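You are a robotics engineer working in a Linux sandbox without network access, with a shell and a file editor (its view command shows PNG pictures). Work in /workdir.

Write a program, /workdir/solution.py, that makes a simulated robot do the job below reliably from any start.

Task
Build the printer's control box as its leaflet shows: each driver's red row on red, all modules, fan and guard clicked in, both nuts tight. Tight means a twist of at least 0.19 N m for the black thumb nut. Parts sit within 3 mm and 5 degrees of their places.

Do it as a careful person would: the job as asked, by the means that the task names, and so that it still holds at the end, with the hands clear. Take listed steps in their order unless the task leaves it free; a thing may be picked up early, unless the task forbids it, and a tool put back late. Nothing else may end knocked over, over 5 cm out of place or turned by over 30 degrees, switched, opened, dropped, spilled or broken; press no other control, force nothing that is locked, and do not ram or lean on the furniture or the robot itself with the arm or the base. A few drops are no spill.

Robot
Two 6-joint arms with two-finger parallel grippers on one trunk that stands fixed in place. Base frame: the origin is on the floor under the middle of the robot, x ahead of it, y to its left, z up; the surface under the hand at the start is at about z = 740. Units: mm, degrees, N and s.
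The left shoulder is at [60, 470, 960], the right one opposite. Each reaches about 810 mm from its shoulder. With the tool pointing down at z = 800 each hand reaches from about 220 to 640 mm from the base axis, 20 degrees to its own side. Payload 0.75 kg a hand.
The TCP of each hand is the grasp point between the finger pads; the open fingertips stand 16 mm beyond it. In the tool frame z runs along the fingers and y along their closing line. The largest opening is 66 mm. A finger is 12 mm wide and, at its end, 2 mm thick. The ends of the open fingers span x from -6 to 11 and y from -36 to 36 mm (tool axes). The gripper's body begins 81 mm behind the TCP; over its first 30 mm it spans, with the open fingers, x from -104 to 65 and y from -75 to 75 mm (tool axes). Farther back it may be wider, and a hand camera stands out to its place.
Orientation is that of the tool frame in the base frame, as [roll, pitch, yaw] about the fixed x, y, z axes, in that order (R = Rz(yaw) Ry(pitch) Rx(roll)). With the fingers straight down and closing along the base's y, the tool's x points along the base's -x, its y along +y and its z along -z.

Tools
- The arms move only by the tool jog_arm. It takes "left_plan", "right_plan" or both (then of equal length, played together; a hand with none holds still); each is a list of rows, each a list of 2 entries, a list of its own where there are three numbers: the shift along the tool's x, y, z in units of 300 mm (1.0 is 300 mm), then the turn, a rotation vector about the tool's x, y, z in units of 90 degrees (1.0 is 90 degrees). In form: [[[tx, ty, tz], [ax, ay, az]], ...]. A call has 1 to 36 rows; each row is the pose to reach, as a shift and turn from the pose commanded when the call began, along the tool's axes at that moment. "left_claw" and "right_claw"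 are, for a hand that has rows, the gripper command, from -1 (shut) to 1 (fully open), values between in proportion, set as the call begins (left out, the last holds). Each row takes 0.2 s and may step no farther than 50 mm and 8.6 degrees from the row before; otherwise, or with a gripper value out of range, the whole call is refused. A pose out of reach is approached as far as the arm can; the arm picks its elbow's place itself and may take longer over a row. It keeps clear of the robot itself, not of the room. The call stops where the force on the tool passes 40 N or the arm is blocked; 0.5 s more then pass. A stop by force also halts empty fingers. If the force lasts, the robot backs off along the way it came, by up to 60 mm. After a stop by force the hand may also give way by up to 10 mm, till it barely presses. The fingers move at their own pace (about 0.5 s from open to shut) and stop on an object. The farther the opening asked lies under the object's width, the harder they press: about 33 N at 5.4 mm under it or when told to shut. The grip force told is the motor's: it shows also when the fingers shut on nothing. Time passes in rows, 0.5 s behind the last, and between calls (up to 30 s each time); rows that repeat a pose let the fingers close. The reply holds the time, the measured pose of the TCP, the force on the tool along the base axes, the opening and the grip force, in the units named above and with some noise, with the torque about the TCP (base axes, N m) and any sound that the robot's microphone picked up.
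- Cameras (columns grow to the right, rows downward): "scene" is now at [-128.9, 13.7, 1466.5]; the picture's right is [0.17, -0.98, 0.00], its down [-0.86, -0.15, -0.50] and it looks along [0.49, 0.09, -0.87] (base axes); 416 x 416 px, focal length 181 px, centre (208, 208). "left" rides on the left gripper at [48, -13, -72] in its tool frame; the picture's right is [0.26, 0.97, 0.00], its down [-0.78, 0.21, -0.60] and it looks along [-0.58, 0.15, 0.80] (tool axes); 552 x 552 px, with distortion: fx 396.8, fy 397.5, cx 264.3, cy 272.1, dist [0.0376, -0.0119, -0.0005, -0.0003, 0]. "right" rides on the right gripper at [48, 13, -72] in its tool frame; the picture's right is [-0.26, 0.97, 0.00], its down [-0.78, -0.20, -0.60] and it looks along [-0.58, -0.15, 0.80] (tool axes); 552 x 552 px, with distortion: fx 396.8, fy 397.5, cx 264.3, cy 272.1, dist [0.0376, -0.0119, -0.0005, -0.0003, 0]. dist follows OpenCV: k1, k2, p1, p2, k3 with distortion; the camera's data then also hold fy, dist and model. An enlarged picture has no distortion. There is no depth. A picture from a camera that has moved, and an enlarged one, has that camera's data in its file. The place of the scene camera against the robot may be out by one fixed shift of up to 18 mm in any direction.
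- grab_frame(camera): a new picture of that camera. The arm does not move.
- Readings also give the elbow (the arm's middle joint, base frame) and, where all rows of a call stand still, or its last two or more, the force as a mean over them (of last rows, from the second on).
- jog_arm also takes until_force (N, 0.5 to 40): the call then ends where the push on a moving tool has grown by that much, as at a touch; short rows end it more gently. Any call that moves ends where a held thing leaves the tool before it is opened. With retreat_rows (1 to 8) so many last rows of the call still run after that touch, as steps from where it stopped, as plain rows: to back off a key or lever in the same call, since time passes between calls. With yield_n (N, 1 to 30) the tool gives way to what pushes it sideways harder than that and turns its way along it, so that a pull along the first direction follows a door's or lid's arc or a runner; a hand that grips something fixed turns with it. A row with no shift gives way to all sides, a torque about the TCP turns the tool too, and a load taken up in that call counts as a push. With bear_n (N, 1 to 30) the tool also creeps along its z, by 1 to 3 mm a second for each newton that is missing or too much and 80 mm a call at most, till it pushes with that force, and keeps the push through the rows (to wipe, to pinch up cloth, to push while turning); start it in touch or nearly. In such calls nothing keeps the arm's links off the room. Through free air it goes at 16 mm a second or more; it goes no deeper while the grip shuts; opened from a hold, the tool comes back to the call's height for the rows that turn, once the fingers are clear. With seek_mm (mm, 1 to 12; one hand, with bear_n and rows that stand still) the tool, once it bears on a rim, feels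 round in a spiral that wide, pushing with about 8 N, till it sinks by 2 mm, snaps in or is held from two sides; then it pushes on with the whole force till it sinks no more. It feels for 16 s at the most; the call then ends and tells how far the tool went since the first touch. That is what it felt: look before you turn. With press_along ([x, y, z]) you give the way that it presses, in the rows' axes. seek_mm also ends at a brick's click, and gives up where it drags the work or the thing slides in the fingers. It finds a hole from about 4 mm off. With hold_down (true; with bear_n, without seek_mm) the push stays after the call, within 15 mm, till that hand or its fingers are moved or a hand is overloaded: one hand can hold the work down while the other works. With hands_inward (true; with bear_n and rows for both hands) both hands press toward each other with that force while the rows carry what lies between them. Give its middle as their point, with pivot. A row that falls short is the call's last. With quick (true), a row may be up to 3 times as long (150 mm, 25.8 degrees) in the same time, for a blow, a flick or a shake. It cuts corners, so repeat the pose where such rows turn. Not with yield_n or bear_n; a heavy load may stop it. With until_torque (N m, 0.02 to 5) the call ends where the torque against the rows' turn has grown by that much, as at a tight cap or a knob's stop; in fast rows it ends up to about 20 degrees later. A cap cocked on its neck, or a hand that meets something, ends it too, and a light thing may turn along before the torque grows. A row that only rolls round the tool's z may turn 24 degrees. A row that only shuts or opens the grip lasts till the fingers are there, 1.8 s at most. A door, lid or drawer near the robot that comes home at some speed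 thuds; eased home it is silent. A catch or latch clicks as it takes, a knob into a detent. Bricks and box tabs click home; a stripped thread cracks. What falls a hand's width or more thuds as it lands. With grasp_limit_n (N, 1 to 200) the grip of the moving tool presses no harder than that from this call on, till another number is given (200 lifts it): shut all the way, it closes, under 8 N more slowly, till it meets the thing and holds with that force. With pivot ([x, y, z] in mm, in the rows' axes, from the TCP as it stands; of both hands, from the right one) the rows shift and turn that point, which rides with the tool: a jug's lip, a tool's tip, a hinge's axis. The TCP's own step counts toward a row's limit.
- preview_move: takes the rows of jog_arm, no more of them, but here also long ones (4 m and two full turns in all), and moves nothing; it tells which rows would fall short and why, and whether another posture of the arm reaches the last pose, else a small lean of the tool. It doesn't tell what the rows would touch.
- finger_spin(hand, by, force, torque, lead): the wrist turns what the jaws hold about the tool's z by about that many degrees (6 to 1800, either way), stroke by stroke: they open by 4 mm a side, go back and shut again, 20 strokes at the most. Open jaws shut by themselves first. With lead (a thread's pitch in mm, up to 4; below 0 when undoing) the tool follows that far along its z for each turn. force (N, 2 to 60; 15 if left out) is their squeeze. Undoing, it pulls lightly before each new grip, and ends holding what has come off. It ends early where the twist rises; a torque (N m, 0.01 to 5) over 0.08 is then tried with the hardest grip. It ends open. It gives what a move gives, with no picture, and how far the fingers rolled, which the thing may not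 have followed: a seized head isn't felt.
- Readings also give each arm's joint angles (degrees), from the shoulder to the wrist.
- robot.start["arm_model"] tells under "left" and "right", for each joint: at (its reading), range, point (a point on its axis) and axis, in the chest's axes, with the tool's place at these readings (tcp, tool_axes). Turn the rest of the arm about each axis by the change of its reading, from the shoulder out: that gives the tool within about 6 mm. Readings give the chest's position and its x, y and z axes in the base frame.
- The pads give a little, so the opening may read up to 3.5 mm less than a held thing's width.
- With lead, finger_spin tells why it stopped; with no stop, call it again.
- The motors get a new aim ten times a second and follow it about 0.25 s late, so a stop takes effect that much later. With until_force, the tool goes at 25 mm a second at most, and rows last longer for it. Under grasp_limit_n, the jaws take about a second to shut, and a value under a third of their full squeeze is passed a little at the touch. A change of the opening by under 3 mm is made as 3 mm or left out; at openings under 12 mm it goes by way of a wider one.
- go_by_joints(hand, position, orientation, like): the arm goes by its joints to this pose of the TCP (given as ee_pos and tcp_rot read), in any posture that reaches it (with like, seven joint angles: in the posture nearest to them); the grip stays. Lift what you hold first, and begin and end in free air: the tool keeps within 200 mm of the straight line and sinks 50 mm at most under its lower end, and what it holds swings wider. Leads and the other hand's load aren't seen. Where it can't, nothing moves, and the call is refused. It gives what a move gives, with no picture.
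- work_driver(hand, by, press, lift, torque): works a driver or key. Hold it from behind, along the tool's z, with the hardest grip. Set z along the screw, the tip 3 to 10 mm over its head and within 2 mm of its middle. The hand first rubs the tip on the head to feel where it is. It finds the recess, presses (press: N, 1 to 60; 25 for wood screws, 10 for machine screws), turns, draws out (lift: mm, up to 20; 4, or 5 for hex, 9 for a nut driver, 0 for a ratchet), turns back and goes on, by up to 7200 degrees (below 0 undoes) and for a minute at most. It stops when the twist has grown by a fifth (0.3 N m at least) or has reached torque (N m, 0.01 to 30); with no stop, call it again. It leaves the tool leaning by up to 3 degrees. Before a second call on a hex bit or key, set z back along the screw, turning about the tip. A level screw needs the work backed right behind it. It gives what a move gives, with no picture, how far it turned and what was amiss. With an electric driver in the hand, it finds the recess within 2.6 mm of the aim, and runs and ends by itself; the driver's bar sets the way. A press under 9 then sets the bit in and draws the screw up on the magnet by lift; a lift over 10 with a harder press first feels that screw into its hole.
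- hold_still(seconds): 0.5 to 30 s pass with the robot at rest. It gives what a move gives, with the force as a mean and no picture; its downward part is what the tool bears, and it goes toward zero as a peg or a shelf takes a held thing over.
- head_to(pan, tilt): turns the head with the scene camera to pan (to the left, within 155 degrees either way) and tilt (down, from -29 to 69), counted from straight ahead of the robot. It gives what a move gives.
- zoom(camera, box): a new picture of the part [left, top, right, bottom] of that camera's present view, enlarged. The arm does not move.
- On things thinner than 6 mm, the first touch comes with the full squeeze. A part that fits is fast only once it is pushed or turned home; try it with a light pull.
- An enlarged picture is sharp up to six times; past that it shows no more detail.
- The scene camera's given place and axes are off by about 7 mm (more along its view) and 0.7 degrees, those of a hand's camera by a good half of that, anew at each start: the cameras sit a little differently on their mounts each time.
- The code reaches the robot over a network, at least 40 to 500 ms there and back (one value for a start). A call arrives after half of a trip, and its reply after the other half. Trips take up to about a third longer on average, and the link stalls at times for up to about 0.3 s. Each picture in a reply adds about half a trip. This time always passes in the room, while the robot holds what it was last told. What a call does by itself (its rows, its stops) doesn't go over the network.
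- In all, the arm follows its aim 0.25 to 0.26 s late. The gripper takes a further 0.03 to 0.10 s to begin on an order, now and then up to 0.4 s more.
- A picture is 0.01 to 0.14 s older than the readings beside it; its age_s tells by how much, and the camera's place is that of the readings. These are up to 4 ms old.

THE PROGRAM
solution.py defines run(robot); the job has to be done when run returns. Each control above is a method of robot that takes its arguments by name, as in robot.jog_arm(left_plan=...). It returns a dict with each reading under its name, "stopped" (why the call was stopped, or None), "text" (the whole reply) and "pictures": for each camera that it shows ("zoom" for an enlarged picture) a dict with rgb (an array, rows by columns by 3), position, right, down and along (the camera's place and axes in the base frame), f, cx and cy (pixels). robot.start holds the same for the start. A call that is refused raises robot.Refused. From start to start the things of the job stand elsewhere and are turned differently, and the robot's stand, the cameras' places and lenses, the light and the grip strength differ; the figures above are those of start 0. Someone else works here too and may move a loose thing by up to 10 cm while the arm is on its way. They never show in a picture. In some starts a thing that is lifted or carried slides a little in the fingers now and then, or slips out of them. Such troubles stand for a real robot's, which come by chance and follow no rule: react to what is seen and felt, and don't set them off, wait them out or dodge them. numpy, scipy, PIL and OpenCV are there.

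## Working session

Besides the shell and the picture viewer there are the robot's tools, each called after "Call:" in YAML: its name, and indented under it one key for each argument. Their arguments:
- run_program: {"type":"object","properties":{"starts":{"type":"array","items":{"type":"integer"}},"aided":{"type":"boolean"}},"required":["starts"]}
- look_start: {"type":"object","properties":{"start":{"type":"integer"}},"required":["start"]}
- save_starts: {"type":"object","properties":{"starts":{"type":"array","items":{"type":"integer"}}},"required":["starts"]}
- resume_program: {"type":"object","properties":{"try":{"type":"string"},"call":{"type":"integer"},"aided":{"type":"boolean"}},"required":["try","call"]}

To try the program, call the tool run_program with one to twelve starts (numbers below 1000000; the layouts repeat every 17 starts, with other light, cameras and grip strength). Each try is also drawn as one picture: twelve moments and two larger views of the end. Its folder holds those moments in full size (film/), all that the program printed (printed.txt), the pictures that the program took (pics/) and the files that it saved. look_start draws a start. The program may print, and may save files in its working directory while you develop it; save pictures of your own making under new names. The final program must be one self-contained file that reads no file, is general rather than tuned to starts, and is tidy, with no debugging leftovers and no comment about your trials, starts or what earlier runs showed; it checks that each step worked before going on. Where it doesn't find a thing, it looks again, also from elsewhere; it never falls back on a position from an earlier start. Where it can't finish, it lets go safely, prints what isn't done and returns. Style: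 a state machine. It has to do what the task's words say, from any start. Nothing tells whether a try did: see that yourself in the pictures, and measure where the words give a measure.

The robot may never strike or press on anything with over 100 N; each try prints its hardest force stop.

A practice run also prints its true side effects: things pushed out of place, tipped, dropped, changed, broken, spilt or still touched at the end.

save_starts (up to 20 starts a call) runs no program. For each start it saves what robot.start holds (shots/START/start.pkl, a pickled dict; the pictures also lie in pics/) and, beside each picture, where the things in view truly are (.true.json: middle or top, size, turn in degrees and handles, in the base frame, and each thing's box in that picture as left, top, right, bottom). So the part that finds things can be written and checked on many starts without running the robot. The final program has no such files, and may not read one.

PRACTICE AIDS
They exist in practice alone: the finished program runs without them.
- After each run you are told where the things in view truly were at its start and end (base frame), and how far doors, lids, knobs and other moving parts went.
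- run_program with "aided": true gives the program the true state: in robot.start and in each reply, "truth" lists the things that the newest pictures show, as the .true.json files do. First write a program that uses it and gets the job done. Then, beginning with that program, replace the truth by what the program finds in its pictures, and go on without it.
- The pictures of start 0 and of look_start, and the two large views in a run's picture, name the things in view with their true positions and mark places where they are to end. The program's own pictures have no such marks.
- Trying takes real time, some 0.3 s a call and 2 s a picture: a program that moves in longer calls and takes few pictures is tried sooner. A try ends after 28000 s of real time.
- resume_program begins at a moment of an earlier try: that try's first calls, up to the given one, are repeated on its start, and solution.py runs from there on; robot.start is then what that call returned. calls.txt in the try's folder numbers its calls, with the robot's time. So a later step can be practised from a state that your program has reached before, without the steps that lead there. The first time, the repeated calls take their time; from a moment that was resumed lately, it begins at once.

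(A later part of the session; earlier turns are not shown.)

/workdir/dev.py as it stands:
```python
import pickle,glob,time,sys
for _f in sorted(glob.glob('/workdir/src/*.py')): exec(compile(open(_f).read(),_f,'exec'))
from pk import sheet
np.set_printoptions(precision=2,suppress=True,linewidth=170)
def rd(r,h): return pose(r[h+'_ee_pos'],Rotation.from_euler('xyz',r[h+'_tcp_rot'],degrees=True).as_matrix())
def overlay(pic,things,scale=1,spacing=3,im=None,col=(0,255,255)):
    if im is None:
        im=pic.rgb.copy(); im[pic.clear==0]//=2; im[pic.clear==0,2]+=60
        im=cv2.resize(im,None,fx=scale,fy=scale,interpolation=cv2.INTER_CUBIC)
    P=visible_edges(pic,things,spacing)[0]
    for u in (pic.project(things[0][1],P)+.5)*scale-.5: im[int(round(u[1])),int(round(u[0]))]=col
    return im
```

```bash
cd /workdir && cat src/f_arm.py src/g_survey.py src/h_things.py
```

```text
# ---------------------------------------------------------------- the arms

JOINTS = [0, 1, 3, 4, 5, 6]
STRETCH, REACH, FOREARM, HAND_LENGTH = 606.0, 600.0, 300.0, 200.0
# The elbow's place, out and up from the shoulder, a little before the shoulder meets its stop.
LOWEST_ELBOW = (299.5, 62.0)
TIP = np.array([TIP_X, 0.0, TIP_Z])
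# How far the joints' zeros, the arm's foot and the fingers may lie from where they are read.
DOUBTS = np.r_[1.5, 1, 1, 3, 3, 3, 6, 6, 2, 0.3, 0.3, 2, 1, 2, 0.3, 0.3, 0.3]
# The joints' springs, in N m for a degree.
SPRINGS = np.array([2.0, 6.0, 10.0, 0.8, 1.8, 0.5])


class Trouble(Exception):
    """Something went other than planned."""


class Hopeless(Exception):
    """The job cannot be finished."""


def tool_axes(yaw, tilt=0.0):
    """The tool pointing down, leaning by tilt toward the compass direction yaw."""
    return rot((0, 0, yaw)) @ rot((0, -tilt, 0)) @ np.diag([-1.0, 1.0, -1.0])


class Linkage:
    """The joints of one arm, as their readings place the tool."""

    def __init__(self, model, chest):
        self.points = np.array(model['point'])[JOINTS] + chest
        self.axes = unit(np.array(model['axis'])[JOINTS])
        self.zero = np.array(model['at'])[JOINTS]
        self.low, self.high = np.array(model['range'])[JOINTS].T
        self.tool = pose(model['tcp'] + chest, Rotation.from_matrix(np.transpose(model['tool_axes'])).as_matrix())

    def chain(self, q):
        """The tool's pose, and a point on each joint's axis with the axis."""
        T, points, axes = np.eye(4), [], []
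        for point, axis, R in zip(self.points, self.axes, rot(self.axes * (q - self.zero)[:, None])):
            points.append(T[:3, :3] @ point + T[:3, 3])
            axes.append(T[:3, :3] @ axis)
            T = T @ pose(point - R @ point, R)
        return T @ self.tool, np.array(points), np.array(axes)

    def place(self, q):
        return self.chain(q)[0]

    def rates(self, q):
        """The tool's pose, and its step for a degree of each joint."""
        T, points, axes = self.chain(q)
        return T, np.vstack([np.cross(axes, T[:3, 3] - points).T * np.pi / 180, axes.T])

    def solve(self, target, q):
        for _ in range(30):
            T, J = self.rates(q)
            miss = between(T, target)
            if norm(miss) < 0.005:
                break
            step = np.linalg.solve(J.T @ J + 1e-3 * np.eye(6), J.T @ miss)
            q = q + step * min(1.0, 25 / np.abs(step).max())
        return q


class Arm:
    """One arm with its camera.  Poses are those of the true tool, as far as the calibration knows it."""

    def __init__(self, robot, name):
        self.robot, self.name, self.side = robot, name, 1 if name == 'left' else -1
        self.linkage = Linkage(robot.start['arm_model'][name], np.array(robot.start['chest position']))
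        self.shoulder, self.home = self.linkage.points[1], pose((220, 520 * self.side, 1080), tool_axes(0))
        self.errors, self.mount, self.clicked = np.zeros(len(DOUBTS)), MOUNTS[name], False
        self.read(robot.start)
        self.aim = self.linkage.place(self.q)

    def read(self, reply):
        name = self.name
        reading = pose(reply[name + '_ee_pos'], Rotation.from_euler('xyz', reply[name + '_tcp_rot'], degrees=True).as_matrix())
        self.q = self.linkage.solve(reading, np.array(reply[name + '_joint angles'])[JOINTS])
        self.gap, self.force = reply[name + '_finger_gap'], np.array(reply[name + '_force'])
        self.twist, self.reply = -reading[:3, 2] @ reply[name + '_torque'], reply

    def ends(self, errors):
        """The corrections at the arm's foot and at its fingers."""
        return (nudged(pose(self.shoulder), np.r_[errors[6:11], 0]) @ pose(-self.shoulder), nudged(np.eye(4), errors[11:]))

    def true(self, q, errors):
        foot, fingers = self.ends(errors)
        return foot @ self.linkage.place(q + errors[:6]) @ fingers

    @property
    def tool(self):
        return self.true(self.q, self.errors)

    pose = tool

    def joints(self, target, near):
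        foot, fingers = self.ends(self.errors)
        reading = inv(foot) @ target @ inv(fingers)
        wrist = apply(reading, (0, 0, -HAND_LENGTH)) - self.shoulder
        reading[:3, 3] -= unit(wrist) * max(norm(wrist) - REACH - 3, 0)
        return self.linkage.solve(reading, near + self.errors[:6]) - self.errors[:6]

    def spare(self, target):
        """How much farther out the wrist could go, with the tool at the target."""
        x, y, z = apply(target, (0, 0, -HAND_LENGTH)) - self.shoulder
        limit = LOWEST_ELBOW[0] + np.sqrt(max(FOREARM ** 2 - max(LOWEST_ELBOW[1] - z, 0) ** 2, 0))
        return min(limit, np.sqrt(max(REACH ** 2 - z ** 2, 0))) - np.hypot(x, y)

    def bend(self, target):
        """How far the wrist is bent down from the line of the forearm, with the tool at the target."""
        wrist = apply(target, (0, 0, -HAND_LENGTH)) - self.shoulder
        forearm = np.arcsin(unit(wrist)[2]) - np.arccos(min(norm(wrist) / STRETCH, 1))
        return np.degrees(forearm - np.arctan2(target[2, 2], target[:3, 2] @ unit(wrist * (1, 1, 0))))

    def bearing(self, point):
        return np.degrees(np.arctan2(point[1] - self.shoulder[1], point[0] - self.shoulder[0]))

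    def swivel(self, target):
        """How far the target is turned to the left from the arm's own plane."""
        return wrap(yaw_of(target @ pose(turn=tool_axes(0))) - self.bearing(target[:3, 3]))

    def posture(self, target):
        """The joints for the target, with the wrist bent downward and nothing wound up."""
        return self.joints(target, np.array([-self.side * self.bearing(target[:3, 3]), 30, 60, 0, 70, self.side * self.swivel(target)]))

    @property
    def wound(self):
        """How far the last joint is turned clockwise, as seen from behind."""
        return -self.side * self.q[5]

    def slack(self, q):
        """Gravity and friction keep each joint off its aim: the middle and half the width of that band."""
        T, points, axes = self.linkage.chain(q)
        elbow, hand = (np.array([points[2], apply(T, (0, 0, -160))]) - self.shoulder) @ np.cross(axes[1], UP)
        load = 0.0076 * elbow + 0.012 * hand
        low = np.array([-0.2, -0.35 - 0.3 * load, -0.75, -0.15, -0.25, -0.2])
        high = np.array([0.2, 0.3 - 0.075 * load, 0.15, 0.15, 0.25, 0.2])
        return (high + low) / 2, (high - low) / 2

    def lean(self):
        """Where each joint's aim lies in its band, from -1 to 1."""
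        middle, half = self.slack(self.q)
        return np.clip((self.linkage.solve(self.aim, self.q) - self.q - middle) / half, -1, 1)

    def anchor(self, lean):
        """Take the aim to lie at these places in the bands."""
        middle, half = self.slack(self.q)
        self.aim = self.linkage.place(self.q + middle + lean * half)

    def go_home(self):
        """Go out of the way by the joints, which also unwinds the wrist."""
        like = np.insert(self.posture(self.home), 2, 0).tolist()
        self.read(self.robot.go_by_joints(hand=self.name, position=self.home[:3, 3].tolist(), orientation=[180, 0, 180], like=like))
        self.anchor(0.0)

    def send(self, rows, aim, **options):
        """Play rows that end at this aim."""
        self.read(self.robot.jog_arm(**{self.name + '_plan': rows}, **options))
        for sound in re.findall(r'\b(snap|click|pop)\b', self.reply['text']):
            self.clicked = sound != 'pop'
        stopped = self.reply['stopped']
        self.aim = self.linkage.place(self.q) if stopped else aim
        if stopped and 'torque grew' not in stopped:
            raise Trouble(f'the {self.name} arm was {stopped}')

    def jog(self, aims, claw=None):
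        """Send the aims as rows."""
        path, last = [], self.aim
        for aim in aims:
            step = between(last, aim)
            count = int(max(norm(step[:3]) / 49, norm(step[3:]) / 8.4)) + 1
            path += [nudged(last, step * (k + 1) / count) for k in range(count)]
            last = aim
        options = {} if claw is None else {self.name + '_claw': float(np.clip(claw / 33 - 1, -1, 1))}
        for first in range(0, len(path), 36):
            steps = [inv(self.aim) @ aim for aim in path[first:first + 36]]
            self.send([[(step[:3, 3] / 300).tolist(), (rotvec(step) / 90).tolist()] for step in steps], self.aim @ steps[-1], **options)

    def claw(self, gap):
        self.jog([self.aim] * 2, gap)

    def move(self, *targets, pace=40.0, claw=None, free=True):
        """Go through the targets along straight lines, at about pace mm a row; free means that nothing is touched."""
        start, q, lean, aims = self.tool, self.q, self.lean(), []
        for target in targets:
            step, before = between(start, target), q
            swing = self.posture(target) - before if norm(step[3:]) > 20 else np.zeros(6)
            count = int(1.3 * max(norm(step[:3]), 6 * norm(step[3:]), 6 * np.abs(swing).max()) / pace) + 2
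            for time in np.arange(1, count + 1) / count:
                share = time * time * (3 - 2 * time)
                T = nudged(start, step * share)
                if swing.any():
                    T[:3, :3] = self.true(before + swing * share, self.errors)[:3, :3]
                last, q = q, self.joints(T, q)
                lean = np.clip(lean + (q - last) / 0.15, -1, 1)
                middle, half = self.slack(q)
                aims.append(self.linkage.place(q + middle + lean * half))
            aims.append(aims[-1])
            start = target
        self.jog(aims, claw)
        if free:
            self.anchor(np.where((self.q - before) * lean > 0.7, lean, self.lean()))

    def slide(self, step, pace=6.0):
        """Shift the aim without a turn: joints that keep their direction then follow it exactly."""
        count = int(norm(step) / pace) + 1
        self.jog([shift(*step * min(k / count, 1)) @ self.aim for k in range(1, count + 2)])

    def slant(self, target, height, drop=0.0):
        """A pose over the target, from which no joint has to turn back on the way to it and drop mm farther down."""
        wrist = apply(target, (0, 0, -HAND_LENGTH)) - self.shoulder
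        out, span = unit(wrist * (1, 1, 0)), norm(wrist)
        rise, bend = wrist[2] / span, np.sqrt(max(STRETCH ** 2 - span ** 2, 0)) / span
        outside = np.clip(0.5 * bend - rise, 0, 0.36) if drop > 9 and rise > 0.09 else -0.3 - max(rise, 0.06)
        return shift(*height * UP + min(height, 36) * (0.32 * self.side * np.cross(UP, out) + outside * out)) @ target

    def miss(self, target, point):
        return apply(target, point) - apply(self.tool, point)

    def hover(self, target, drop=0.0):
        self.move(self.slant(target, 38, drop), self.slant(target, 22, drop), pace=20)

    def close_in(self, target, point, drop=0.0):
        """Come down the slant till a point of the tool is where the target has it.  Gives the miss sideways."""
        short = shift(*(self.slant(target, 1, drop) - target)[:2, 3]) @ target
        for height in (11, 5, 1.8, 0):
            self.slide(self.miss(self.slant(short, height, drop), point))
        return norm(self.miss(short, point)[:2])

    def wiggle(self, force, point, width, twist, rows=20, ramp=3):
        """Have the joints' springs push a point of the tool straight down, while waist and wrist stir it by width mm."""
        T, J = self.linkage.rates(self.q)
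        middle, half = self.slack(self.q)
        sink = J[2] + np.radians(np.cross(J[3:].T, T[:3, :3] @ point)[:, 2])
        push = between(self.aim, self.linkage.place(self.q + middle + half * (0, 1, 0, 0, 0, 0) - force * np.degrees(sink) / 1000 / SPRINGS))
        swing = half + np.r_[width / np.linalg.norm(J[:3, :5], axis=0).clip(1), twist]
        outward = unit((T[:2, 3] - self.shoulder[:2]) @ J[:2, 3:5])
        steps = []
        for k in range(1, rows + 1):
            stir = np.r_[np.sin(0.9 * k), 0, 0, outward * np.cos(0.9 * k), np.sin(1.3 * k)] * np.clip(min((k - 2) / 8, (rows - k) / 3), 0, 1)
            steps.append(push * min(k / ramp, 1) + J @ (swing * stir))
        self.jog([nudged(self.aim, step) for step in steps])

    def roll(self, angle, pace, lead=0.0, **options):
        """Turn the last joint, clockwise as seen from behind, and advance by lead.  Tells whether it got all the way."""
        count = int(abs(angle) / pace) + 1
        shares = np.minimum(np.arange(1, count + 3) / count, 1).tolist()
        self.send([[[0, 0, lead / 300 * share], [0, 0, angle / 90 * share]] for share in shares], self.aim @ flat(0, 0, lead, angle), **options)
        return not self.reply['stopped']

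    def rest(self, claw=None, lean=0.0):
        """Take the strain out of the joints, so that the hand stays put.  With lean up to 1 it tends downward."""
        middle, half = self.slack(self.q)
        step = between(self.aim, self.linkage.place(self.q + middle + half * (0, lean, 0, 0, 0, 0)))
        self.jog([nudged(self.aim, step * share) for share in (0.5, 1)], claw)

    def shot(self):
        return self.robot.zoom(camera=self.name, box=[0, 0, 552, 552])['pictures']['zoom']

    def picture(self):
        reply = self.robot.zoom(camera=self.name, box=[0, 0, 552, 552])
        if self.name + '_ee_pos' in reply:
            self.read(reply)
        pic = Picture(reply['pictures']['zoom'], self.tool @ self.mount)
        hide_fingers(pic, self.tool, self.gap)
        return pic

    def vantage(self, target, *points):
        """A pose well over the target, drawn back till the camera has the points in view."""
        T = self.slant(target, 70)
        back = unit(T[:3, 0] * (1, 1, 0))
        return shift(*back * max(apply(inv(T), points)[:, 0].max() - 10, 0) / (back @ T[:3, 0])) @ T

    def viewpoint(self, point, heading, tilt, distance):
        """The pose from which the camera has the point just ahead of the fingertips."""
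        R = tool_axes(heading, tilt)
        sight = unit(np.array([TIP_X + 16, 0, TIP_Z]) - self.mount[:3, 3])
        return pose(point - R @ (self.mount[:3, 3] + distance * sight), R)


def calibrate(arms, sightings):
    """Fit the arms' errors and the things' places to the sightings: (arm, joints, thing, its pose in the tool frame)."""
    things = list(dict.fromkeys(thing for _, _, thing, _ in sightings))
    count = len(DOUBTS) * len(arms)

    def unpack(x):
        places = {thing: thing.pose @ flat(a, b, 0, yaw) for thing, (a, b, yaw) in zip(things, x[count:].reshape(-1, 3))}
        return dict(zip(arms, x[:count].reshape(len(arms), -1))), places

    def misfit(x):
        errors, places = unpack(x)
        misses = [between(places[thing], arm.true(q, errors[arm]) @ seen) / (0.5, 0.5, 0.5, 0.25, 0.25, 0.15)
                  for arm, q, thing, seen in sightings]
        return np.r_[np.ravel(misses), x / np.r_[np.tile(DOUBTS, len(arms)), np.tile((8, 8, 2), len(things))]]

    start = np.r_[np.ravel([arm.errors for arm in arms]), np.zeros(3 * len(things))]
    errors, places = unpack(least_squares(misfit, start, loss='soft_l1', xtol=1e-3, max_nfev=10).x)
    for arm in arms:
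        arm.errors = errors[arm]
    return places


# ---------------------------------------------------------------- the table as the head camera sees it

NEAR, FAR, RIGHT, LEFT = 190.0, 730.0, -350.0, 480.0


def camera_pose(data):
    axes = np.column_stack([data['right'], data['down'], data['along']])
    return pose(data['position'], Rotation.from_matrix(axes).as_matrix())


def top_view(pics):
    """The pictures of one camera as a single one that looks straight down, with a pixel for each mm of table."""
    x, y, z = pics[0].at[:3, 3]
    size = 960
    data = {'f': z - TABLE, 'cx': LEFT + 60 - y, 'cy': FAR + 190 - x, 'rgb': np.zeros((size, size, 3), np.uint8)}
    at = pose((x, y, z), [[0, -1, 0], [-1, 0, 0], [0, 0, -1]])
    rows, columns = np.mgrid[:size, :size]
    ground = at[:3, 3] + data['f'] * Picture(data, at).rays(np.c_[columns.ravel(), rows.ravel()])
    total, count = np.zeros((size, size, 3), 'f4'), np.zeros((size, size, 1), 'f4')
    for pic in pics:
        where = pic.project(np.eye(4), ground).reshape(size, size, 2).astype('f4')
        weight = np.maximum(np.minimum(where - 1, pic.size - 2 - where).min(2, keepdims=True), 0) ** 2
        total += weight * cv2.remap(pic.rgb, where, None, cv2.INTER_CUBIC)
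        count += weight
    view = Picture(dict(data, rgb=(total / (count + 1e-6)).astype(np.uint8)), at)
    view.clear = (count[..., 0] > 0).astype(np.uint8)
    return view


def colour_match(pic, things):
    """How well the hue and the brightness of the first thing agree with the picture, from 0 to 1."""
    box = np.clip(pic.outline(*things[0]), 0, pic.size)
    pixels = np.stack(np.meshgrid(np.linspace(box[0], box[2], 30), np.linspace(box[1], box[3], 30)), 2).reshape(-1, 2)
    pixels = pixels[pic.shows(pixels)]
    _, colour, index = pic.trace(things, pixels)
    if (index == 0).sum() < 10:
        return 0.0
    seen = pic.rgb[pixels[:, 1].round().astype(int), pixels[:, 0].round().astype(int)]
    ratio = np.log(seen[index == 0].mean(0) + 20) - np.log(colour[index == 0].mean(0) + 20)
    return float(np.exp(-0.5 * (((ratio - ratio.mean()) ** 2).sum() / 0.3 ** 2 + (ratio.mean() + 0.25) ** 2 / 0.5 ** 2)))


def search(view, shape, attitudes):
    """The best place for the shape in the top view, in any of the attitudes (poses over the origin), and its merit."""
    level = (500, 500, 0.1, 0.1, 0.1, 30)
    found = []
    for x in np.linspace(NEAR, FAR, 5)[1::2]:
        for y in np.linspace(RIGHT, LEFT, 7)[1::2]:
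            for attitude in attitudes:
                found.append(slide_match(view, [(shape, shift(x, y) @ attitude)], level, 140, detail=40))
    best, tried = (None, 0.0), []
    for T, _ in sorted(found, key=lambda entry: -entry[1]):
        if len(tried) >= 6 or any(norm(between(T, other) / (15, 15, 1, 20, 20, 20)) < 1 for other in tried):
            continue
        tried.append(T)
        T, _ = slide_match(view, [(shape, T)], level, 15, np.arange(-9, 10, 3))
        T, share, _ = edge_fit([view], [(shape, T)], (T, (10, 10, 0.1, 0.1, 0.1, 10)), (4, 2))
        _, likeness = slide_match(view, [(shape, T)], level, 1)
        merit = (share * max(likeness, 0) * colour_match(view, [(shape, T)])) ** (1 / 3)
        if merit > best[1]:
            best = (T, merit)
    return best


# ---------------------------------------------------------------- the things on the table

FACING = range(-135, -44, 15)


class Thing:
    """A rigid thing.  Its base is the thing or the arm that carries it, or None on the table."""

    def __init__(self, name, shape, yaws=FACING, stand=0.0):
        self.name, self.shape, self.yaws, self.stand = name, shape, yaws, stand
        self.base, self.local, self.measured = None, None, False

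    def put(self, base, local):
        self.base, self.local = base, local
        return self

    @property
    def pose(self):
        return self.local if self.base is None else self.base.pose @ self.local

    @property
    def root(self):
        return self.base.root if isinstance(self.base, Thing) else self

    @property
    def offset(self):
        """The pose on the lowest thing of its stack."""
        return np.eye(4) if self.root is self else self.base.offset @ self.local

    def found_at(self, T):
        """Move the whole stack that this thing belongs to."""
        self.root.local = T @ inv(self.offset)

    def levelled(self):
        """The pose, if the lowest thing of its stack stands squarely on the table."""
        T = self.root.pose
        return flat(T[0, 3], T[1, 3], TABLE + self.root.stand, yaw_of(T)) @ self.offset


class Place:
    """A seat on a thing, or on its own.  A part first meets it when entry mm higher, and fits it with any of the turns."""

    def __init__(self, home, seat, entry=0.0, turns=(0,)):
        self.home, self.seat, self.entry, self.turns = home, seat, entry, turns

    @property
    def pose(self):
        return self.seat if self.home is None else self.home.pose @ self.seat


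class Part(Thing):
    """A thing to be fitted."""

    def hold_by(self, floor, top, width, headings, centre=(0, 0), tip=TIP):
        """The fingers take it between floor and top, leaning toward one of the headings."""
        self.floor, self.top, self.width, self.headings, self.centre, self.tip = floor, top, width, headings, centre, tip
        self.opening = min(width + 14, 66)
        return self

    def belongs(self, home, seat, entry, turns=(0,)):
        self.place, self.fitted, self.turned = Place(home, shift(*seat), entry, turns), False, 0.0
        return self

    def grip(self, heading, tilt):
        """The tool's pose in the part's frame."""
        R, half = tool_axes(heading, tilt), (self.top - self.floor) / 2
        beyond = (half - 5 * np.sin(np.radians(tilt))) / np.cos(np.radians(tilt))
        if tilt > 45:
            beyond = min(beyond, 3.0)
        return pose((*self.centre, self.floor + half) + R @ (beyond * UP - self.tip), R)

    def drift(self, local):
        """How far the gripped spot would have moved in the fingers, if the held part lay like this."""
        spot = apply(inv(self.gripped), self.tip)
        return apply(local, spot) - self.tip

    @property
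    def leeway(self):
        """How far out of reach it may seem to lie, and still be worth a closer look."""
        return 3.0 if self.root.measured else 25.0


def raised(T, height):
    return shift(z=height) @ T
```

```bash
cd /workdir && cat src/i_bench.py hooks.py x9.py off.py
```

```text
# ---------------------------------------------------------------- the bench: what is where, and how to get there

CRUISE, SITE_X = TABLE + 110.0, 290.0
ENOUGH = 0.4  # the share of a thing's edges that a picture has to show
SQUARE, ROUND = range(0, 360, 90), range(0, 360, 15)
# A way to handle a part: its cost, the arm, the tool's pose on the part, the place to take it to and its turn there.
Way = collections.namedtuple('Way', 'cost arm grip place turn')
NO_WAY = Way(np.inf, None, None, None, 0)


class Bench:

    def __init__(self, robot):
        self.robot = robot
        self.left, self.right = self.arms = [Arm(robot, 'left'), Arm(robot, 'right')]
        self.plate, self.holder = Thing('base plate', plate_shape()), Thing('module holder', holder_shape())
        self.strip, self.rest = Thing('sleeve strip', strip_shape(), range(0, 180, 15)), Thing('board rest', rest_shape())
        self.board = Part('main board', board_shape()).put(self.rest, shift(z=REST_TOP + BOARD_THICKNESS))
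        self.board.hold_by(3, 22, 15.9, (0, 180), CAPACITOR).belongs(self.plate, (0, 0, BOARD_TOP), STUD_TOP - BOARD_TOP + BOARD_THICKNESS)
        self.modules = [Part(m.name, m.shape).put(self.holder, shift(*m.in_holder))
                        .hold_by(m.floor, m.shape.corners()[..., 2].max(), m.width, (0, 180))
                        .belongs(self.board, m.on_board, min(m.socket[2] - 1, 7)) for m in MODULES]
        self.sleeves = [Part(f'{name} sleeve', sleeve_shape()).put(self.strip, shift(26 * side, 0, STRIP_TOP))
                        .hold_by(20, SLEEVE_LENGTH, 13.5, ROUND)
                        .belongs(self.board, (STUD_X * side, 0, 0), STUD_TOP - BOARD_TOP, ROUND)
                        for name, side in (('left', -1), ('right', 1))]
        self.hood = Part('hood', hood_shape()).hold_by(HOOD_ROOF + 1, COLLAR_TOP, 45.4, SQUARE)
        self.hood.belongs(self.plate, (0, 0, HOOD_FOOT), STUD_TOP - BOARD_TOP - SLEEVE_LENGTH)
        self.nuts = [Part(f'{name} nut', nut_shape(), [0]).hold_by(3, NUT_HEIGHT, 25.4, ROUND, tip=TIP * UP)
                     .belongs(self.hood, (STUD_X * side, 0, HOOD_ROOF), STUD_TOP - HOOD_FOOT - HOOD_ROOF, ROUND)
                     for name, side in (('left', -1), ('right', 1))]
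        self.fan = Part('fan', fan_shape(), range(-135, -45, 15)).hold_by(10, FAN_HEIGHT, 40, SQUARE)
        self.fan.belongs(self.hood, (0, 0, HOOD_ROOF), COLLAR_TOP - HOOD_ROOF, SQUARE)
        self.guard = Part('fan guard', guard_shape(), range(-135, -45, 15)).hold_by(1.5, GUARD_HEIGHT, 45, SQUARE)
        self.guard.belongs(self.fan, (0, 0, FAN_HEIGHT - 7), 7, SQUARE)
        self.parts = [self.board, *self.modules, *self.sleeves, self.hood, *self.nuts, self.fan, self.guard]
        self.wide, self.snaps = (self.board, self.hood), (*self.modules, self.fan, self.guard)
        self.things = [Thing('stand', stand_shape()).put(None, shift(z=TABLE)), self.holder, self.plate, self.rest, self.strip, *self.parts]
        self.drift = np.eye(4)

    # ---- what is where

    def whole(self, thing, without=None):
        """The shape of a thing with all that it carries."""
        shape = Shape().add(thing.shape)
        for other in self.things:
            if other.base is thing and other is not without:
                shape.add(self.whole(other, without), other.local[:3, 3])
        return shape

    def scenery(self, without=None):
        """The shape and pose of each stack, leaving out one thing with all that it carries."""
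        return [(self.whole(thing, without), thing.pose) for thing in self.things
                if thing.root is thing and thing is not without and thing.local is not None]

    def level(self):
        """Take everything to stand squarely, whatever the last pictures made of it."""
        for thing in self.things:
            if thing.base is None:
                thing.local = thing.levelled()

    def look(self, pic, thing, doubt):
        """Measure a thing that lies within doubt mm of where it is thought to be.  Tells whether it was seen."""
        spread = (doubt, doubt, 1.5, 0.5, 0.5, max(1, doubt / 4))
        T, share = locate(pic, [(self.whole(thing), thing.levelled())] + self.scenery(thing), doubt, spread)
        if share > ENOUGH:
            thing.found_at(T)
            thing.root.measured = True
        return share > ENOUGH

    def look_in_hand(self, pic, part):
        """Measure how the part lies in the fingers.  Tells whether it was seen."""
        tool = part.base.tool
        others = [(shape, inv(tool) @ T) for shape, T in self.scenery(part)]
        pic = pic.within(tool)
        T, share = locate(pic, [(part.shape, part.gripped)] + others, 2, (1.0, 0.5, 0.8, 0.7, 1.5, 1))
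        if share < max(ENOUGH, 0.85 * part.likeness):
            for doubt in (3, 8):
                slid, likeness = locate(pic, [(part.shape, part.local)] + others, doubt, (4, 0.7, 4, 2, 8, 4))
                if likeness > share + 0.06 and norm(part.drift(slid) / (9, 3, 9)) < 1:
                    T, share = slid, likeness
        if share > ENOUGH - 0.05:
            part.local, part.likeness = T, share
            if norm(between(part.gripped, T) / (1.5, 1.5, 1.5, 2, 2, 2)) > 1:
                part.gripped = T
        return share > ENOUGH - 0.05

    def overview(self):
        data = self.robot.grab_frame(camera='scene')['pictures']['scene']
        whole = Picture(data, camera_pose(data))
        pics = []
        for x in (370, 640):
            for y in (370, 150, -50, -250):
                (u, v), = whole.project(np.eye(4), [(x, y, TABLE + 15)])
                half = 0.2 * whole.f
                box = [int(u - half), int(v - half), int(u + half), int(v + half)]
                data = self.robot.zoom(camera='scene', box=box)['pictures']['zoom']
                pics.append(Picture(data, self.drift @ camera_pose(data)))
        return top_view(pics)

    def survey(self, things):
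        """Find these things on the table with the head camera."""
        view = self.overview()
        for thing in things:
            thing.root.local, thing.root.measured = None, False
        for thing in things:
            for shape, T in self.scenery():
                for corners in shape.corners():
                    view.hide(T, corners, 1)
            thing.root.local = shift(z=TABLE + thing.root.stand)
            T, merit = search(view, self.whole(thing), [spin(yaw) @ thing.pose for yaw in thing.yaws])
            thing.found_at(T)

    def calibrate(self):
        """Learn how the cameras sit on the hands, and where the hands truly are for their readings."""
        sightings = []
        rough = {thing: thing.pose for thing in (self.board, self.holder, self.plate)}
        for arm, own in ((self.left, self.board), (self.right, self.holder)):
            shots = []
            for gap in (43, 23, 66):
                arm.claw(gap)
                shots.append((arm.shot(), arm.gap))
            arm.mount, share = fit_mount(shots, MOUNTS[arm.name])
            views = ((own, 0, 0, 300), (own, -50, 0, 260), (own, 50, 10, 260), (own, 0, 30, 240), (own, -25, -10, 210),
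                     (own, 70, 0, 220), (own, -70, 15, 280), (own, 25, 20, 200),
                     (self.plate, 0, 25, 300), (self.plate, 35, 10, 260), (self.plate, -35, 15, 240))
            for k, (thing, turn, tilt, distance) in enumerate(views):
                point = thing.pose[:3, 3]
                arm.move(arm.viewpoint(point, arm.bearing(point) + turn, tilt, distance))
                doubt = 45 if sum(s[0] is arm for s in sightings) < 3 or k == 8 else 10
                T, share = locate(arm.picture(), [(self.whole(thing), thing.pose)], doubt, (30, 30, 30, 4, 4, 4))
                if share > 0.35:
                    sightings.append((arm, arm.q, thing, inv(arm.tool) @ T))
                if k in (0, 2, 7, 10):
                    for seen, T in calibrate(self.arms, sightings).items():
                        seen.found_at(T)
            self.park(arm)
        self.drift = shift(*np.mean([thing.pose[:2, 3] - T[:2, 3] for thing, T in rough.items()], axis=0))
        for thing in (self.hood, self.strip, self.fan, self.guard, *self.nuts):
            thing.found_at(self.drift @ thing.pose)

    # ---- moving about

    def travel(self, arm, *targets, claw=None):
        """Go to the first target at a height that clears everything, and on through the others."""
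        hang = max([part.floor + 10 for part in self.parts if part.base is arm] + [0])
        ends = [raised(T, max(CRUISE + hang - apply(T, TIP)[2], 0)) for T in (arm.tool, targets[0])]
        arm.move(*ends, *targets, claw=claw)
        if norm(arm.miss(targets[-1], TIP)) > 35:
            arm.move(raised(arm.tool, 60))
            arm.go_home()
            arm.move(ends[1], *targets)

    def park(self, arm):
        if norm(arm.miss(arm.home, TIP)) > 60:
            self.travel(arm, arm.home)

    def strain(self, arm, tool, hand, scenery, leeway=3.0):
        """How awkward a pose of the tool is, for the arm's reach and for the room round the hand."""
        spare, turn, bend = arm.spare(tool), abs(arm.swivel(tool)), arm.bend(tool)
        if spare < -leeway or turn > 125 or bend < 6:
            return np.inf
        points = apply(tool, hand)
        room = points[:, 2] - TABLE
        for shape, T in scenery:
            if shape.distance(apply(inv(T), [tool[:3, 3]]))[0] < 170:
                room = np.minimum(room, shape.distance(apply(inv(T), points)))
        needed = 1 + 0.05 * np.linalg.norm(hand - TIP, axis=1)
        tight = (needed / np.maximum(room, 0.01)).max()
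        return np.inf if tight > 2 else 0.3 * max(30 - spare, 0) + 2 * max(4 - spare, 0) + 0.3 * max(30 - bend, 0) + 0.03 * turn + 10 * tight ** 2

    def plan(self, part, place, steepest):
        """The cheapest way to take the part and set it down at the place."""
        best, scenery = NO_WAY, self.scenery(part)
        for arm in self.arms:
            hand = hand_points(arm.mount, part.opening)
            for tilt in range(0, steepest + 1, 3):
                if 0.3 * tilt > best.cost:
                    break
                there = {}
                for heading in part.headings:
                    grip = part.grip(heading, tilt)
                    here = self.strain(arm, part.pose @ grip, hand, scenery, part.leeway) + 0.3 * tilt
                    for turn in place.turns if here < best.cost else ():
                        key = (heading + turn) % 360
                        if key not in there:
                            there[key] = self.strain(arm, place.pose @ spin(turn) @ grip, hand, scenery)
                        if here + there[key] < best.cost:
                            best = Way(here + there[key], arm, grip, place, turn)
        return best

    def clear_spots(self, part):
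        """Spots on the table with room for the part and the fingers, the nearest first."""
        points = np.array([(x, y, TABLE) for x in range(270, 660, 30) for y in range(-240, 360, 30)])
        room = np.min([shape.distance(apply(inv(T), points)) for shape, T in self.scenery(part)], axis=0)
        return sorted(points[room > 45 + 1.4 * np.abs(part.shape.corners()[..., :2]).max()], key=lambda point: norm(point - part.pose[:3, 3]))

    def handy_spots(self, part):
        """Some clear spots from which the part can be taken on to its seat: a nut, by an upright hand."""
        def spare(arm, point):
            return arm.spare(pose(point, tool_axes(0)))

        def handy(points):
            return [point for point in points if norm(point - part.pose[:3, 3]) > 25
                    and max(spare(arm, point) for arm in arms) > (15 if part in self.nuts else -30)]

        seat = part.place.pose[:3, 3]
        arms = [arm for arm in self.arms if spare(arm, seat) > min(max(spare(other, seat) for other in self.arms) - 1, 15)]
        roof = apply(self.hood.pose, [(x, y, HOOD_ROOF) for x in (-48, 48) for y in (-42, 42)])
        return handy(self.clear_spots(part))[:12:2] + handy(roof) * (part in self.nuts)

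    def plan_stage(self, part):
        """The cheapest way to set the part down where it can be gripped better."""
        places = [Place(None, flat(*point, -90), 0, ROUND) for point in self.handy_spots(part)]
        return min([self.plan(part, place, 57) for place in places] + [NO_WAY], key=lambda way: way.cost)

    def plan_rest(self, part):
        """The cheapest way to set the held part down on the table."""
        arm, scenery = part.base, self.scenery(part)
        hand, grip = hand_points(arm.mount, 66)[::3], inv(part.gripped)
        ways = [Way(self.strain(arm, raised(flat(*point, turn) @ grip, 10), hand, scenery) + 0.1 * k, arm, grip, Place(None, flat(*point, 0)), turn)
                for k, point in enumerate(self.clear_spots(part)[::3]) for turn in range(0, 360, 30)]
        return min([NO_WAY] + ways, key=lambda way: way.cost)

    def plan_fetch(self, part):
        """The cheapest rough grip, askew or on its near half, by which a far part can be dragged nearer."""
        best, scenery = NO_WAY, self.scenery(part)
        for arm in self.arms:
            hand = hand_points(arm.mount, 66)
            for swerve, share, tilt in itertools.product(range(-40, 41, 5), (0, 0.1, 0.2, 0.3), range(24, 49, 3)):
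                heading = arm.bearing(part.pose[:3, 3]) - yaw_of(part.pose) + swerve
                askew = np.abs(wrap(heading - np.array(part.headings))).min()
                grip = shift(*rot((0, 0, heading)) @ (-share * part.width, 0, 0)) @ part.grip(heading, tilt)
                cost = self.strain(arm, part.pose @ grip, hand, scenery, part.leeway) + 0.3 * (tilt + askew) + share * (15 + 1.5 * askew)
                if cost < best.cost:
                    best = Way(cost, arm, grip, None, 0)
        return best

    def site(self):
        """Where the plate can be pulled to, nearly straight forward, so that both hands reach all of it."""
        start = self.plate.levelled()
        rim = lattice((-102, -74, 3), (102, 74, 3), 12)
        others = self.scenery(self.plate)

        def end(swerve):
            way = start[:3, :3] @ rot((0, 0, swerve)) @ (0, -1, 0)
            return shift(*way * (SITE_X - start[0, 3]) / way[0]) @ start

        def cost(swerve):
            steps = [nudged(start, between(start, end(swerve)) * share) @ spin(0.4 * swerve * share) for share in (0.2, 0.4, 0.6, 0.8, 1)]
            rooms = [min(shape.distance(apply(inv(there) @ T, rim)).min() for shape, there in others) for T in steps]
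            return max(steps[-1][1, 3], 20) + 0.06 * swerve ** 2 + 2 * sum(max(18 - room, 0) ** 2 for room in rooms)

        return end(min(range(-15, 16, 3), key=cost))

# ======== development hooks (not part of the final program)
import pickle,io,os,sys,time
np.set_printoptions(precision=2,suppress=True,linewidth=200)
SHOTS=[]; CALLS=[0]; TRUTH=[]; JOB=[None]; FOCUS=[]
_LOG=open('log.txt','w',buffering=1)
import builtins
def log(*a): builtins.print(*a,file=_LOG)
class Counting:
    def __init__(s,r): s.__dict__['r']=r
    def __getattr__(s,k):
        v=getattr(s.r,k)
        if k in('start','Refused') or not callable(v): return v
        def f(**a):
            CALLS[0]+=1; r=v(**a)
            extra=[l for l in r['text'].split('\n') if not l.startswith(('time_s','left_','right_','chest','head pan','left joints','right joints','stops so far'))]
            if k!='zoom' and extra: log('   <%d %s>'%(CALLS[0],k),' | '.join(extra)[:700])
            if 'truth' in r: TRUTH[:]=r['truth']
            return r
        return f
def draw(pic,things,im=None,col=(0,255,255)):
    if im is None: im=pic.rgb.copy(); im[pic.clear==0,2]|=48
    try:
        P=visible_edges(pic,things,4)[0]
        for u in pic.project(things[0][1],P): im[int(round(u[1])),int(round(u[0]))]=col
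    except Exception as e: pass
    return im
def keep(im,text=''):
    im=np.ascontiguousarray(im); cv2.putText(im,'%d c%d %s'%(len(SHOTS),CALLS[0],text),(3,14),0,.5,(255,255,0),1)
    cv2.imwrite('v%03d.jpg'%len(SHOTS),im[...,::-1],[1,93]); SHOTS.append(1); return len(SHOTS)-1
_locate=locate
def locate(pic,things,doubt,spread,*a,**k):
    t0=time.time(); T,s=_locate(pic,things,doubt,spread,*a,**k); t0=time.time()-t0
    n=keep(draw(pic,[(things[0][0],T)]+list(things[1:])),'%.2f'%s)
    log('   v%d c%d %s doubt %g share %.2f moved'%(n,CALLS[0],sys._getframe(1).f_code.co_name,doubt,s),between(things[0][1],T),'%.1fs'%t0)
    return T,s
def _wrap(name):
    f=getattr(Arm,name)
    def g(s,*a,**k):
        try: return f(s,*a,**k)
        finally:
            held=[t for t in JOB[0].things if t.base is s] if JOB[0] else []
            x=''
            if name=='move': x='err %s'%between(a[-1],s.tool)
            elif name=='close_in': FOCUS[:]=a; x='miss %s askew %s'%(s.miss(*a[:2]),between(a[0],s.tool)[3:])
            elif a: x=str(a[0])
            if held and JOB[0].place and norm(JOB[0].proud())<80: x+=' proud %s'%JOB[0].proud()
            if name=='roll': x+=' q %.1f twist %.2f'%(s.q[5],s.twist)
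            log(' c%d %s %s %s F%s gap %.1f/%.0f'%(CALLS[0],s.name[0],name,x,np.round(s.force,0),s.gap,s.reply[s.name+'_grip_force']))
    setattr(Arm,name,g)
for _n in ('wiggle','move','slide','roll','close_in','rest','claw'): _wrap(_n)
_GL={}
def _globals():
    if not _GL:
        for k,m in enumerate(MODULES): _GL['m%d'%k]=m
        _GL['DRIVER']=DRIVER
        for k,v in list(globals().items()):
            if isinstance(v,type) and v.__module__==__name__: _GL['c'+k]=v
    return _GL
def save_state(job,name):
    class P(pickle.Pickler):
        def persistent_id(s,o):
            if isinstance(o,Counting): return 'robot'
            for k,v in _globals().items():
                if o is v: return k
    with open('state_%d.pkl'%CALLS[0],'wb') as f: P(f).dump((job,CALLS[0]))
    log('== state',name,'at call',CALLS[0])
def load_state(path,robot):
    class U(pickle.Unpickler):
        def persistent_load(s,k): return robot if k=='robot' else _globals()[k]
    job,CALLS[0]=U(open(path,'rb')).load(); JOB[0]=job; return job

def snapshot(job):
    for a in job.arms: keep(a.picture().rgb.copy(),a.name)
    for a in job.arms: job.park(a)
    keep(job.overview().rgb.copy())
_print=builtins.print
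def print(*a): _print('c%d'%CALLS[0],*a); log('TROUBLE',*a)
def drive(job,state,until=None):
    t0=time.time()
    while state:
        n=state.__name__
        if n in('choose','offer','approach','screw','recover','search','refind','regrip','retake'): job._next=n; save_state(job,n)
        name=job.part.name
        log('--',n,name, '%s tilt %.0f %s'%(job.arm.name[0],180-tilt_of(job.grip),'' if job.place is job.part.place else 'stage' if job.place else 'fetch') if n=='approach' else '','@%.0fs'%(time.time()-t0) if n=='choose' else '')
        if until and until(job,n): return
        if n=='give_up':
            try: keep(job.arm.picture().rgb.copy())
            except Exception: pass
            if job.part in job.modules and not job.holding():
                job.arm.claw(66); job.park(job.arm); keep(job.overview().rgb.copy())
                job.part.fitted=True; job.things.remove(job.part); job.part.put(None,shift(0,0,0)); state=job.choose; continue
        state=job.advance(state)
    _print('done %.0fs'%(time.time()-t0))
def run(robot):
    job=load_state('/workdir/runs/%s/state_%d.pkl'%RESUME,Counting(robot))
    if 'PATCH' in globals(): PATCH(job)
    drive(job,getattr(job,job._next),globals().get('UNTIL'))
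from dev import *
import json,re,os
from PIL import Image
def _gl():
    G={'m%d'%k:m for k,m in enumerate(MODULES)}; G['DRIVER']=DRIVER
    for k,v in list(sys.modules['dev'].__dict__.items()):
        if isinstance(v,type): G['c'+k]=v
    return G
def state(run,call):
    G=_gl()
    class U(pickle.Unpickler):
        def persistent_load(s,k): return None if k=='robot' else G[k]
    return U(open('/workdir/runs/%s/state_%d.pkl'%(run,call),'rb')).load()[0]
def states(run): return sorted(int(re.findall(r'_(\d+).pkl',f)[0]) for f in glob.glob('/workdir/runs/%s/state_*.pkl'%run))
def data(run,call):
    calls=[int(l.split()[0]) for l in open('/workdir/runs/%s/calls.txt'%run) if l.strip().endswith('zoom')]
    files=sorted(glob.glob('/workdir/runs/%s/pics/*_zoom.json'%run),key=lambda f:int(os.path.basename(f).split('_')[0]))
    f=files[calls.index(call)-len(calls)]
    d=json.load(open(f)); d['rgb']=np.array(Image.open(f[:-4]+'png').convert('RGB')); return d
def nominal(run,arm): return inv(arm.linkage.tool)@camera_pose(json.load(open('/workdir/runs/%s/pics/000_%s.json'%(run,arm.name))))
def pic_at(run,call,arm,gap):
    d=data(run,call); reading=camera_pose(d)@inv(nominal(run,arm))
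    arm.q=arm.linkage.solve(reading,arm.posture(reading)); arm.gap=gap
    pic=Picture(d,arm.tool@arm.mount); hide_fingers(pic,arm.tool,gap); return pic
```

```bash
cd /workdir && ./L 058_start34 | grep -n "approach left nut" ; ./L 058_start34 | awk '/approach left nut/{p=1} p' | cut -c1-170 | head -130
```

```text
845:-- approach left nut r tilt 15 stage 
878:-- approach left nut l tilt 0 
-- approach left nut r tilt 15 stage 
 c568 r move err [0.28 -0.19 5.75 -0.02 -0.67 0.14] F[4 2 4] gap 39.8/0
 v198 c569 look doubt 20 share 0.97 moved [0.19 2.31 -0.26 -0.01 0.02 -0] 0.7s
 c570 r move err [-0.62 1.44 -0.58 -0.07 0.53 -0.2] F[-18 -10 3] gap 39.8/0
 v199 c571 look doubt 3 share 0.98 moved [-0.12 -0.02 -0.46 -0 0.02 -0] 0.4s
-- grasp left nut 
 c572 r slide [2.69 4.49 -10.61] F[-20 -12 3] gap 39.8/0
 c573 r slide [-0.21 1.99 -8.4] F[-19 -10 5] gap 39.8/0
 c574 r slide [1.5 2.02 -5.78] F[-18 -10 5] gap 39.8/0
 c575 r rest F[-4 -2 -2] gap 24.7/33
 c576 r move err [1.24 1.22 1.79 0.29 -0.5 0.29] F[25 14 -6] gap 24.7/33
 v200 c577 look_in_hand doubt 2 share 0.98 moved [-1.08 -0.06 -0.44 -0.01 -0.02 0] 0.4s
-- carry left nut 
 c578 r move err [-3.7 -1.56 -4 -0.42 0.55 0.63] proud [1.68 -3.9 45.67] F[-4 -7 2] gap 24.7/32
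== state offer at call 578
-- offer left nut 
 c579 r move err [-0.76 2.09 1.59 0.13 -0.05 -0.63] proud [9.26 0.41 23.3] F[-9 -13 2] gap 24.7/33
 v201 c580 look_in_hand doubt 2 share 0.98 moved [-1.06 -0.05 -0.47 -0.02 -0.04 0.01] 0.6s
 c581 r slide [0.23 3.08 -12.62] proud [6.82 0.54 10.79] F[-7 -13 2] gap 24.7/33
 c582 r slide [-0.24 3.72 -6.09] proud [2.58 -0.27 4.36] F[-8 -13 2] gap 24.7/33
 c583 r slide [0.41 1.13 -2.86] proud [1.37 0.18 1.35] F[-8 -13 2] gap 24.7/33
 c584 r slide [-0.13 0.85 -1.65] proud [0.82 0.15 0.25] F[-8 -12 3] gap 24.7/34
 c584 r close_in miss [-0.15 0.82 -0.55] askew [0.3 -0.04 -0.48] proud [0.82 0.15 0.25] F[-8 -12 3] gap 24.7/34
-- lower left nut 
 c585 r slide [-0 -0 -2.5] proud [-0.26 0.64 0.16] F[-7 -14 6] gap 24.7/33
-- release left nut 
 c586 r rest proud [-0.7 1.17 0.38] F[3 6 -1] gap 24.7/32
 c587 r claw 39.4 proud [0.11 1.47 0.48] F[5 8 -1] gap 39.5/0
 c588 r move err [-0.52 -1.43 -1.82 -0.04 0.03 0.37] F[-1 -1 -7] gap 39.5/0
== state choose at call 588
-- choose left nut @1495s
 c589 r move err [-0.33 0.08 0.06 0.11 -0.1 -0.12] F[-6 3 -8] gap 39.5/0
== state approach at call 589
-- approach left nut l tilt 0 
 c590 l move err [-0.21 0.05 -0.21 0.17 -0 0.28] F[-11 17 -3] gap 39.5/0
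 v202 c591 look doubt 20 share 0.97 moved [1.4 1.9 -0.18 0.01 0 -0] 0.5s
 c592 l move err [0.45 -0.09 0.61 -0.05 0.13 -0.5] F[-9 16 1] gap 39.5/0
 v203 c593 look doubt 3 share 0.94 moved [-0.27 -0.2 0.5 -0.03 -0.01 0] 0.7s
-- grasp left nut 
 c594 l slide [-1.32 -6.93 -10.93] F[-8 15 1] gap 39.5/0
 c595 l slide [0.61 -2.59 -8.33] F[-9 16 2] gap 39.5/0
 c596 l slide [0.14 -2.37 -5.57] F[-9 16 2] gap 39.5/0
 c597 l rest F[7 -10 -2] gap 24.7/33
 c598 l move err [-0.87 0.79 2.01 -0.23 0.01 0.02] F[0 -0 -6] gap 24.7/34
 v204 c599 look_in_hand doubt 2 share 0.57 moved [-0.22 0.09 -0.05 0.05 -0.09 0] 0.6s
-- carry left nut 
 c600 l move err [-0.55 1.26 -2.98 0.24 0.29 0.19] proud [-21.56 -0.19 73.52] F[7 -10 -2] gap 24.7/33
 v205 c601 look_in_hand doubt 2 share 0.74 moved [-0.15 0.08 -0.14 -0 -0.06 0] 0.7s
 v206 c601 look doubt 10 share 0.92 moved [-0.25 -0.74 -0.13 -0.22 -0.22 -0.02] 0.6s
== state offer at call 601
-- offer left nut 
 c602 l move err [-0.7 -1.63 0.39 0.29 -0.06 -0.01] proud [-10.73 -0.37 28.94] F[-6 9 3] gap 24.7/33
 v207 c603 look_in_hand doubt 2 share 0.70 moved [-0.16 0.08 -0.13 -0.01 -0.09 0] 1.0s
 v208 c603 look doubt 2 share 0.88 moved [-0.3 0.47 0.25 -0.13 -0.06 -0.06] 0.1s
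 c604 l slide [0.69 -3.71 -10.88] proud [-6.5 0.87 18.06] F[-5 8 2] gap 24.7/32
 c605 l slide [-0.69 -3.18 -6.55] proud [-3.39 -0.47 11.62] F[-7 9 2] gap 24.7/34
 c606 l slide [0.57 -1.81 -3.31] proud [-2.36 -0.21 8.63] F[-5 9 2] gap 24.7/33
 c607 l slide [0.28 -1.8 -2.12] proud [-1.18 -0.69 6.24] F[-7 12 4] gap 24.7/33
 c607 l close_in miss [0.72 -1.16 0.26] askew [0.2 -0.24 0.11] proud [-1.18 -0.69 6.24] F[-7 12 4] gap 24.7/33
== state screw at call 607
-- screw left nut 
 c608 l slide [-0 -0 -1] proud [-1.18 -0.59 6.24] F[-6 10 8] gap 24.4/33
 c609 l wiggle 4 proud [-1.26 -0.49 6.15] F[-2 4 8] gap 24.4/33
 c610 l wiggle 4 proud [-1.23 -0.62 6.16] F[-7 9 7] gap 24.4/33
-- retry left nut 
-- back_off left nut 
 c611 l rest proud [-1.13 -0.72 5.96] F[3 -7 1] gap 24.4/33
 c612 l move err [0.65 0.66 1.36 -0.33 -0.04 0.04] proud [-1.61 -0.02 26.15] F[-1 0 -8] gap 24.4/33
== state offer at call 612
-- offer left nut 
 c613 l move err [-0.58 -0.17 -0.94 0.17 -0.03 0.16] proud [-12.2 -0.31 27.59] F[-5 9 2] gap 24.4/33
 v209 c614 look_in_hand doubt 2 share 0.75 moved [-1.16 0.02 -0.5 -0.03 0.16 0] 0.6s
 v210 c614 look doubt 2 share 0.88 moved [-0.64 1.45 0.14 -0.18 -0.03 0.3] 0.0s
 c615 l slide [-0.88 -3.15 -10.61] proud [-6.13 0.83 17.4] F[-5 7 3] gap 24.4/33
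 c616 l slide [-0.65 -2.82 -5.88] proud [-4.09 1.05 11.93] F[-6 7 2] gap 24.4/33
 c617 l slide [-0.92 -2.58 -3.61] proud [-0.59 -0.5 8.59] F[-6 9 3] gap 24.4/33
 c618 l slide [0.51 -0.01 -2.08] proud [-0.52 -0.34 6.67] F[-5 7 5] gap 24.4/33
 c618 l close_in miss [0.36 -0.51 -0.17] askew [0.51 -0.02 -0.19] proud [-0.52 -0.34 6.67] F[-5 7 5] gap 24.4/33
== state screw at call 618
-- screw left nut 
 c619 l slide [-0 -0 -1] proud [-0.52 -0.24 6.67] F[-5 8 6] gap 24.4/33
 c620 l wiggle 4 proud [-0.53 -0.16 6.56] F[-3 2 11] gap 24.2/33
 c621 l wiggle 4 proud [-0.63 -0.09 6.47] F[0 -3 15] gap 24.2/33
-- retry left nut 
-- back_off left nut 
 c622 l rest proud [-0.52 -0.3 6.48] F[1 -6 1] gap 24.2/33
 c623 l move err [1.09 0.54 0.6 0.19 0.04 -0.08] proud [-1.02 0.8 25.4] F[0 1 -8] gap 24.2/33
== state offer at call 623
-- offer left nut 
 c624 l move err [1.29 1.04 0.03 0 0 0.08] proud [-13.18 0.56 28.57] F[-7 10 2] gap 24.2/33
 v211 c625 look_in_hand doubt 2 share 0.78 moved [-1.68 -0.03 -0.67 -0.07 0.18 0] 0.9s
 v212 c625 look doubt 2 share 0.88 moved [-0.13 1.69 0.3 -0.18 -0.04 -0.01] 0.1s
 c626 l slide [-1.62 -4.52 -11.05] proud [-6.11 -0.48 17.66] F[-6 8 3] gap 24.2/33
 c627 l slide [-0.43 -2.89 -6.14] proud [-3.7 -1.19 11.19] F[-5 9 3] gap 24.2/33
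 c628 l slide [0.22 -2.23 -2.88] proud [-1.48 -1.29 7.82] F[-4 9 3] gap 24.2/33
 c629 l slide [0.24 -1.01 -1.32] proud [-1.31 -1.52 6.61] F[-8 13 4] gap 24.2/33
 c629 l close_in miss [0.48 -1.39 -0.11] askew [0.15 0.07 0.15] proud [-1.31 -1.52 6.61] F[-8 13 4] gap 24.2/33
== state screw at call 629
-- screw left nut 
 c630 l slide [-0 -0 -1] proud [-1.3 -1.42 6.61] F[-7 13 7] gap 24.2/33
 c631 l wiggle 4 proud [-1.3 -1.32 6.51] F[-1 -1 11] gap 24.2/33
 c632 l wiggle 4 proud [-1.28 -1.29 6.43] F[-4 3 9] gap 24.2/33
-- retry left nut 
-- back_off left nut 
 c633 l rest proud [-1.17 -1.41 6.33] F[4 -6 5] gap 24.2/33
 c634 l move err [0.21 0.15 0.03 -0.32 -0.26 -0.05] proud [-1.14 -1.1 24.84] F[0 1 -8] gap 24.2/33
== state offer at call 634
-- offer left nut 
 c635 l move err [0.98 0.86 -0.9 0.22 0.09 -0.02] proud [-12.24 2.48 27.64] F[-5 9 2] gap 24.2/33
 v213 c636 look_in_hand doubt 2 share 0.82 moved [-1.02 -0 -0.19 -0.02 0.52 -0] 1.0s
 v214 c636 look doubt 2 share 0.89 moved [-0.47 0.93 0.02 -0.21 -0.2 0.46] 0.0s
 c637 l slide [-2.66 -4.77 -10.61] proud [-5.07 1.58 19.45] F[-3 5 4] gap 24.2/33
 c638 l slide [-0.09 -2.7 -7.93] proud [-3.23 0.88 10.05] F[-6 8 3] gap 24.2/33
 c639 l slide [0.53 -2.59 -1.73] proud [-0.65 1.79 8.58] F[-6 10 3] gap 24.2/33
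 c640 l slide [-0.48 -1.07 -2.08] proud [0.77 1.54 8.41] F[-6 10 7] gap 24.2/33
 c640 l close_in miss [-0.29 -0.2 -1.91] askew [0.62 0.49 -0.32] proud [0.77 1.54 8.41] F[-6 10 7] gap 24.2/33
== state screw at call 640
-- screw left nut 
 c641 l slide [-0 -0 -1] proud [1.45 2.26 8.34] F[-5 9 8] gap 24.2/33
 c642 l wiggle 4 proud [1.33 2.55 8.22] F[3 -3 10] gap 24.2/33
 c643 l wiggle 4 proud [-0.16 0.73 6.85] F[-4 7 10] gap 24.2/33
-- retry left nut 
-- back_off left nut 
 c644 l rest proud [-0.17 0.53 6.85] F[4 -6 2] gap 24.2/33
 c645 l move err [-0.52 -0.68 1.06 0.14 0.15 -0.08] proud [0.51 -0.01 25.91] F[-1 1 -8] gap 24.2/33
== state offer at call 645
-- offer left nut 
 c646 l move err [-0.27 -0.43 -0.88 -0.02 -0.03 -0.23] proud [-13.75 -0.21 27.67] F[-6 9 2] gap 24.2/33
 v215 c647 look_in_hand doubt 2 share 0.81 moved [0.4 -0.05 1.36 0.07 0.96 -0] 0.4s
 v216 c647 look doubt 2 share 0.85 moved [0.33 1.51 -1.11 -0.17 0.18 0.38] 0.0s
```

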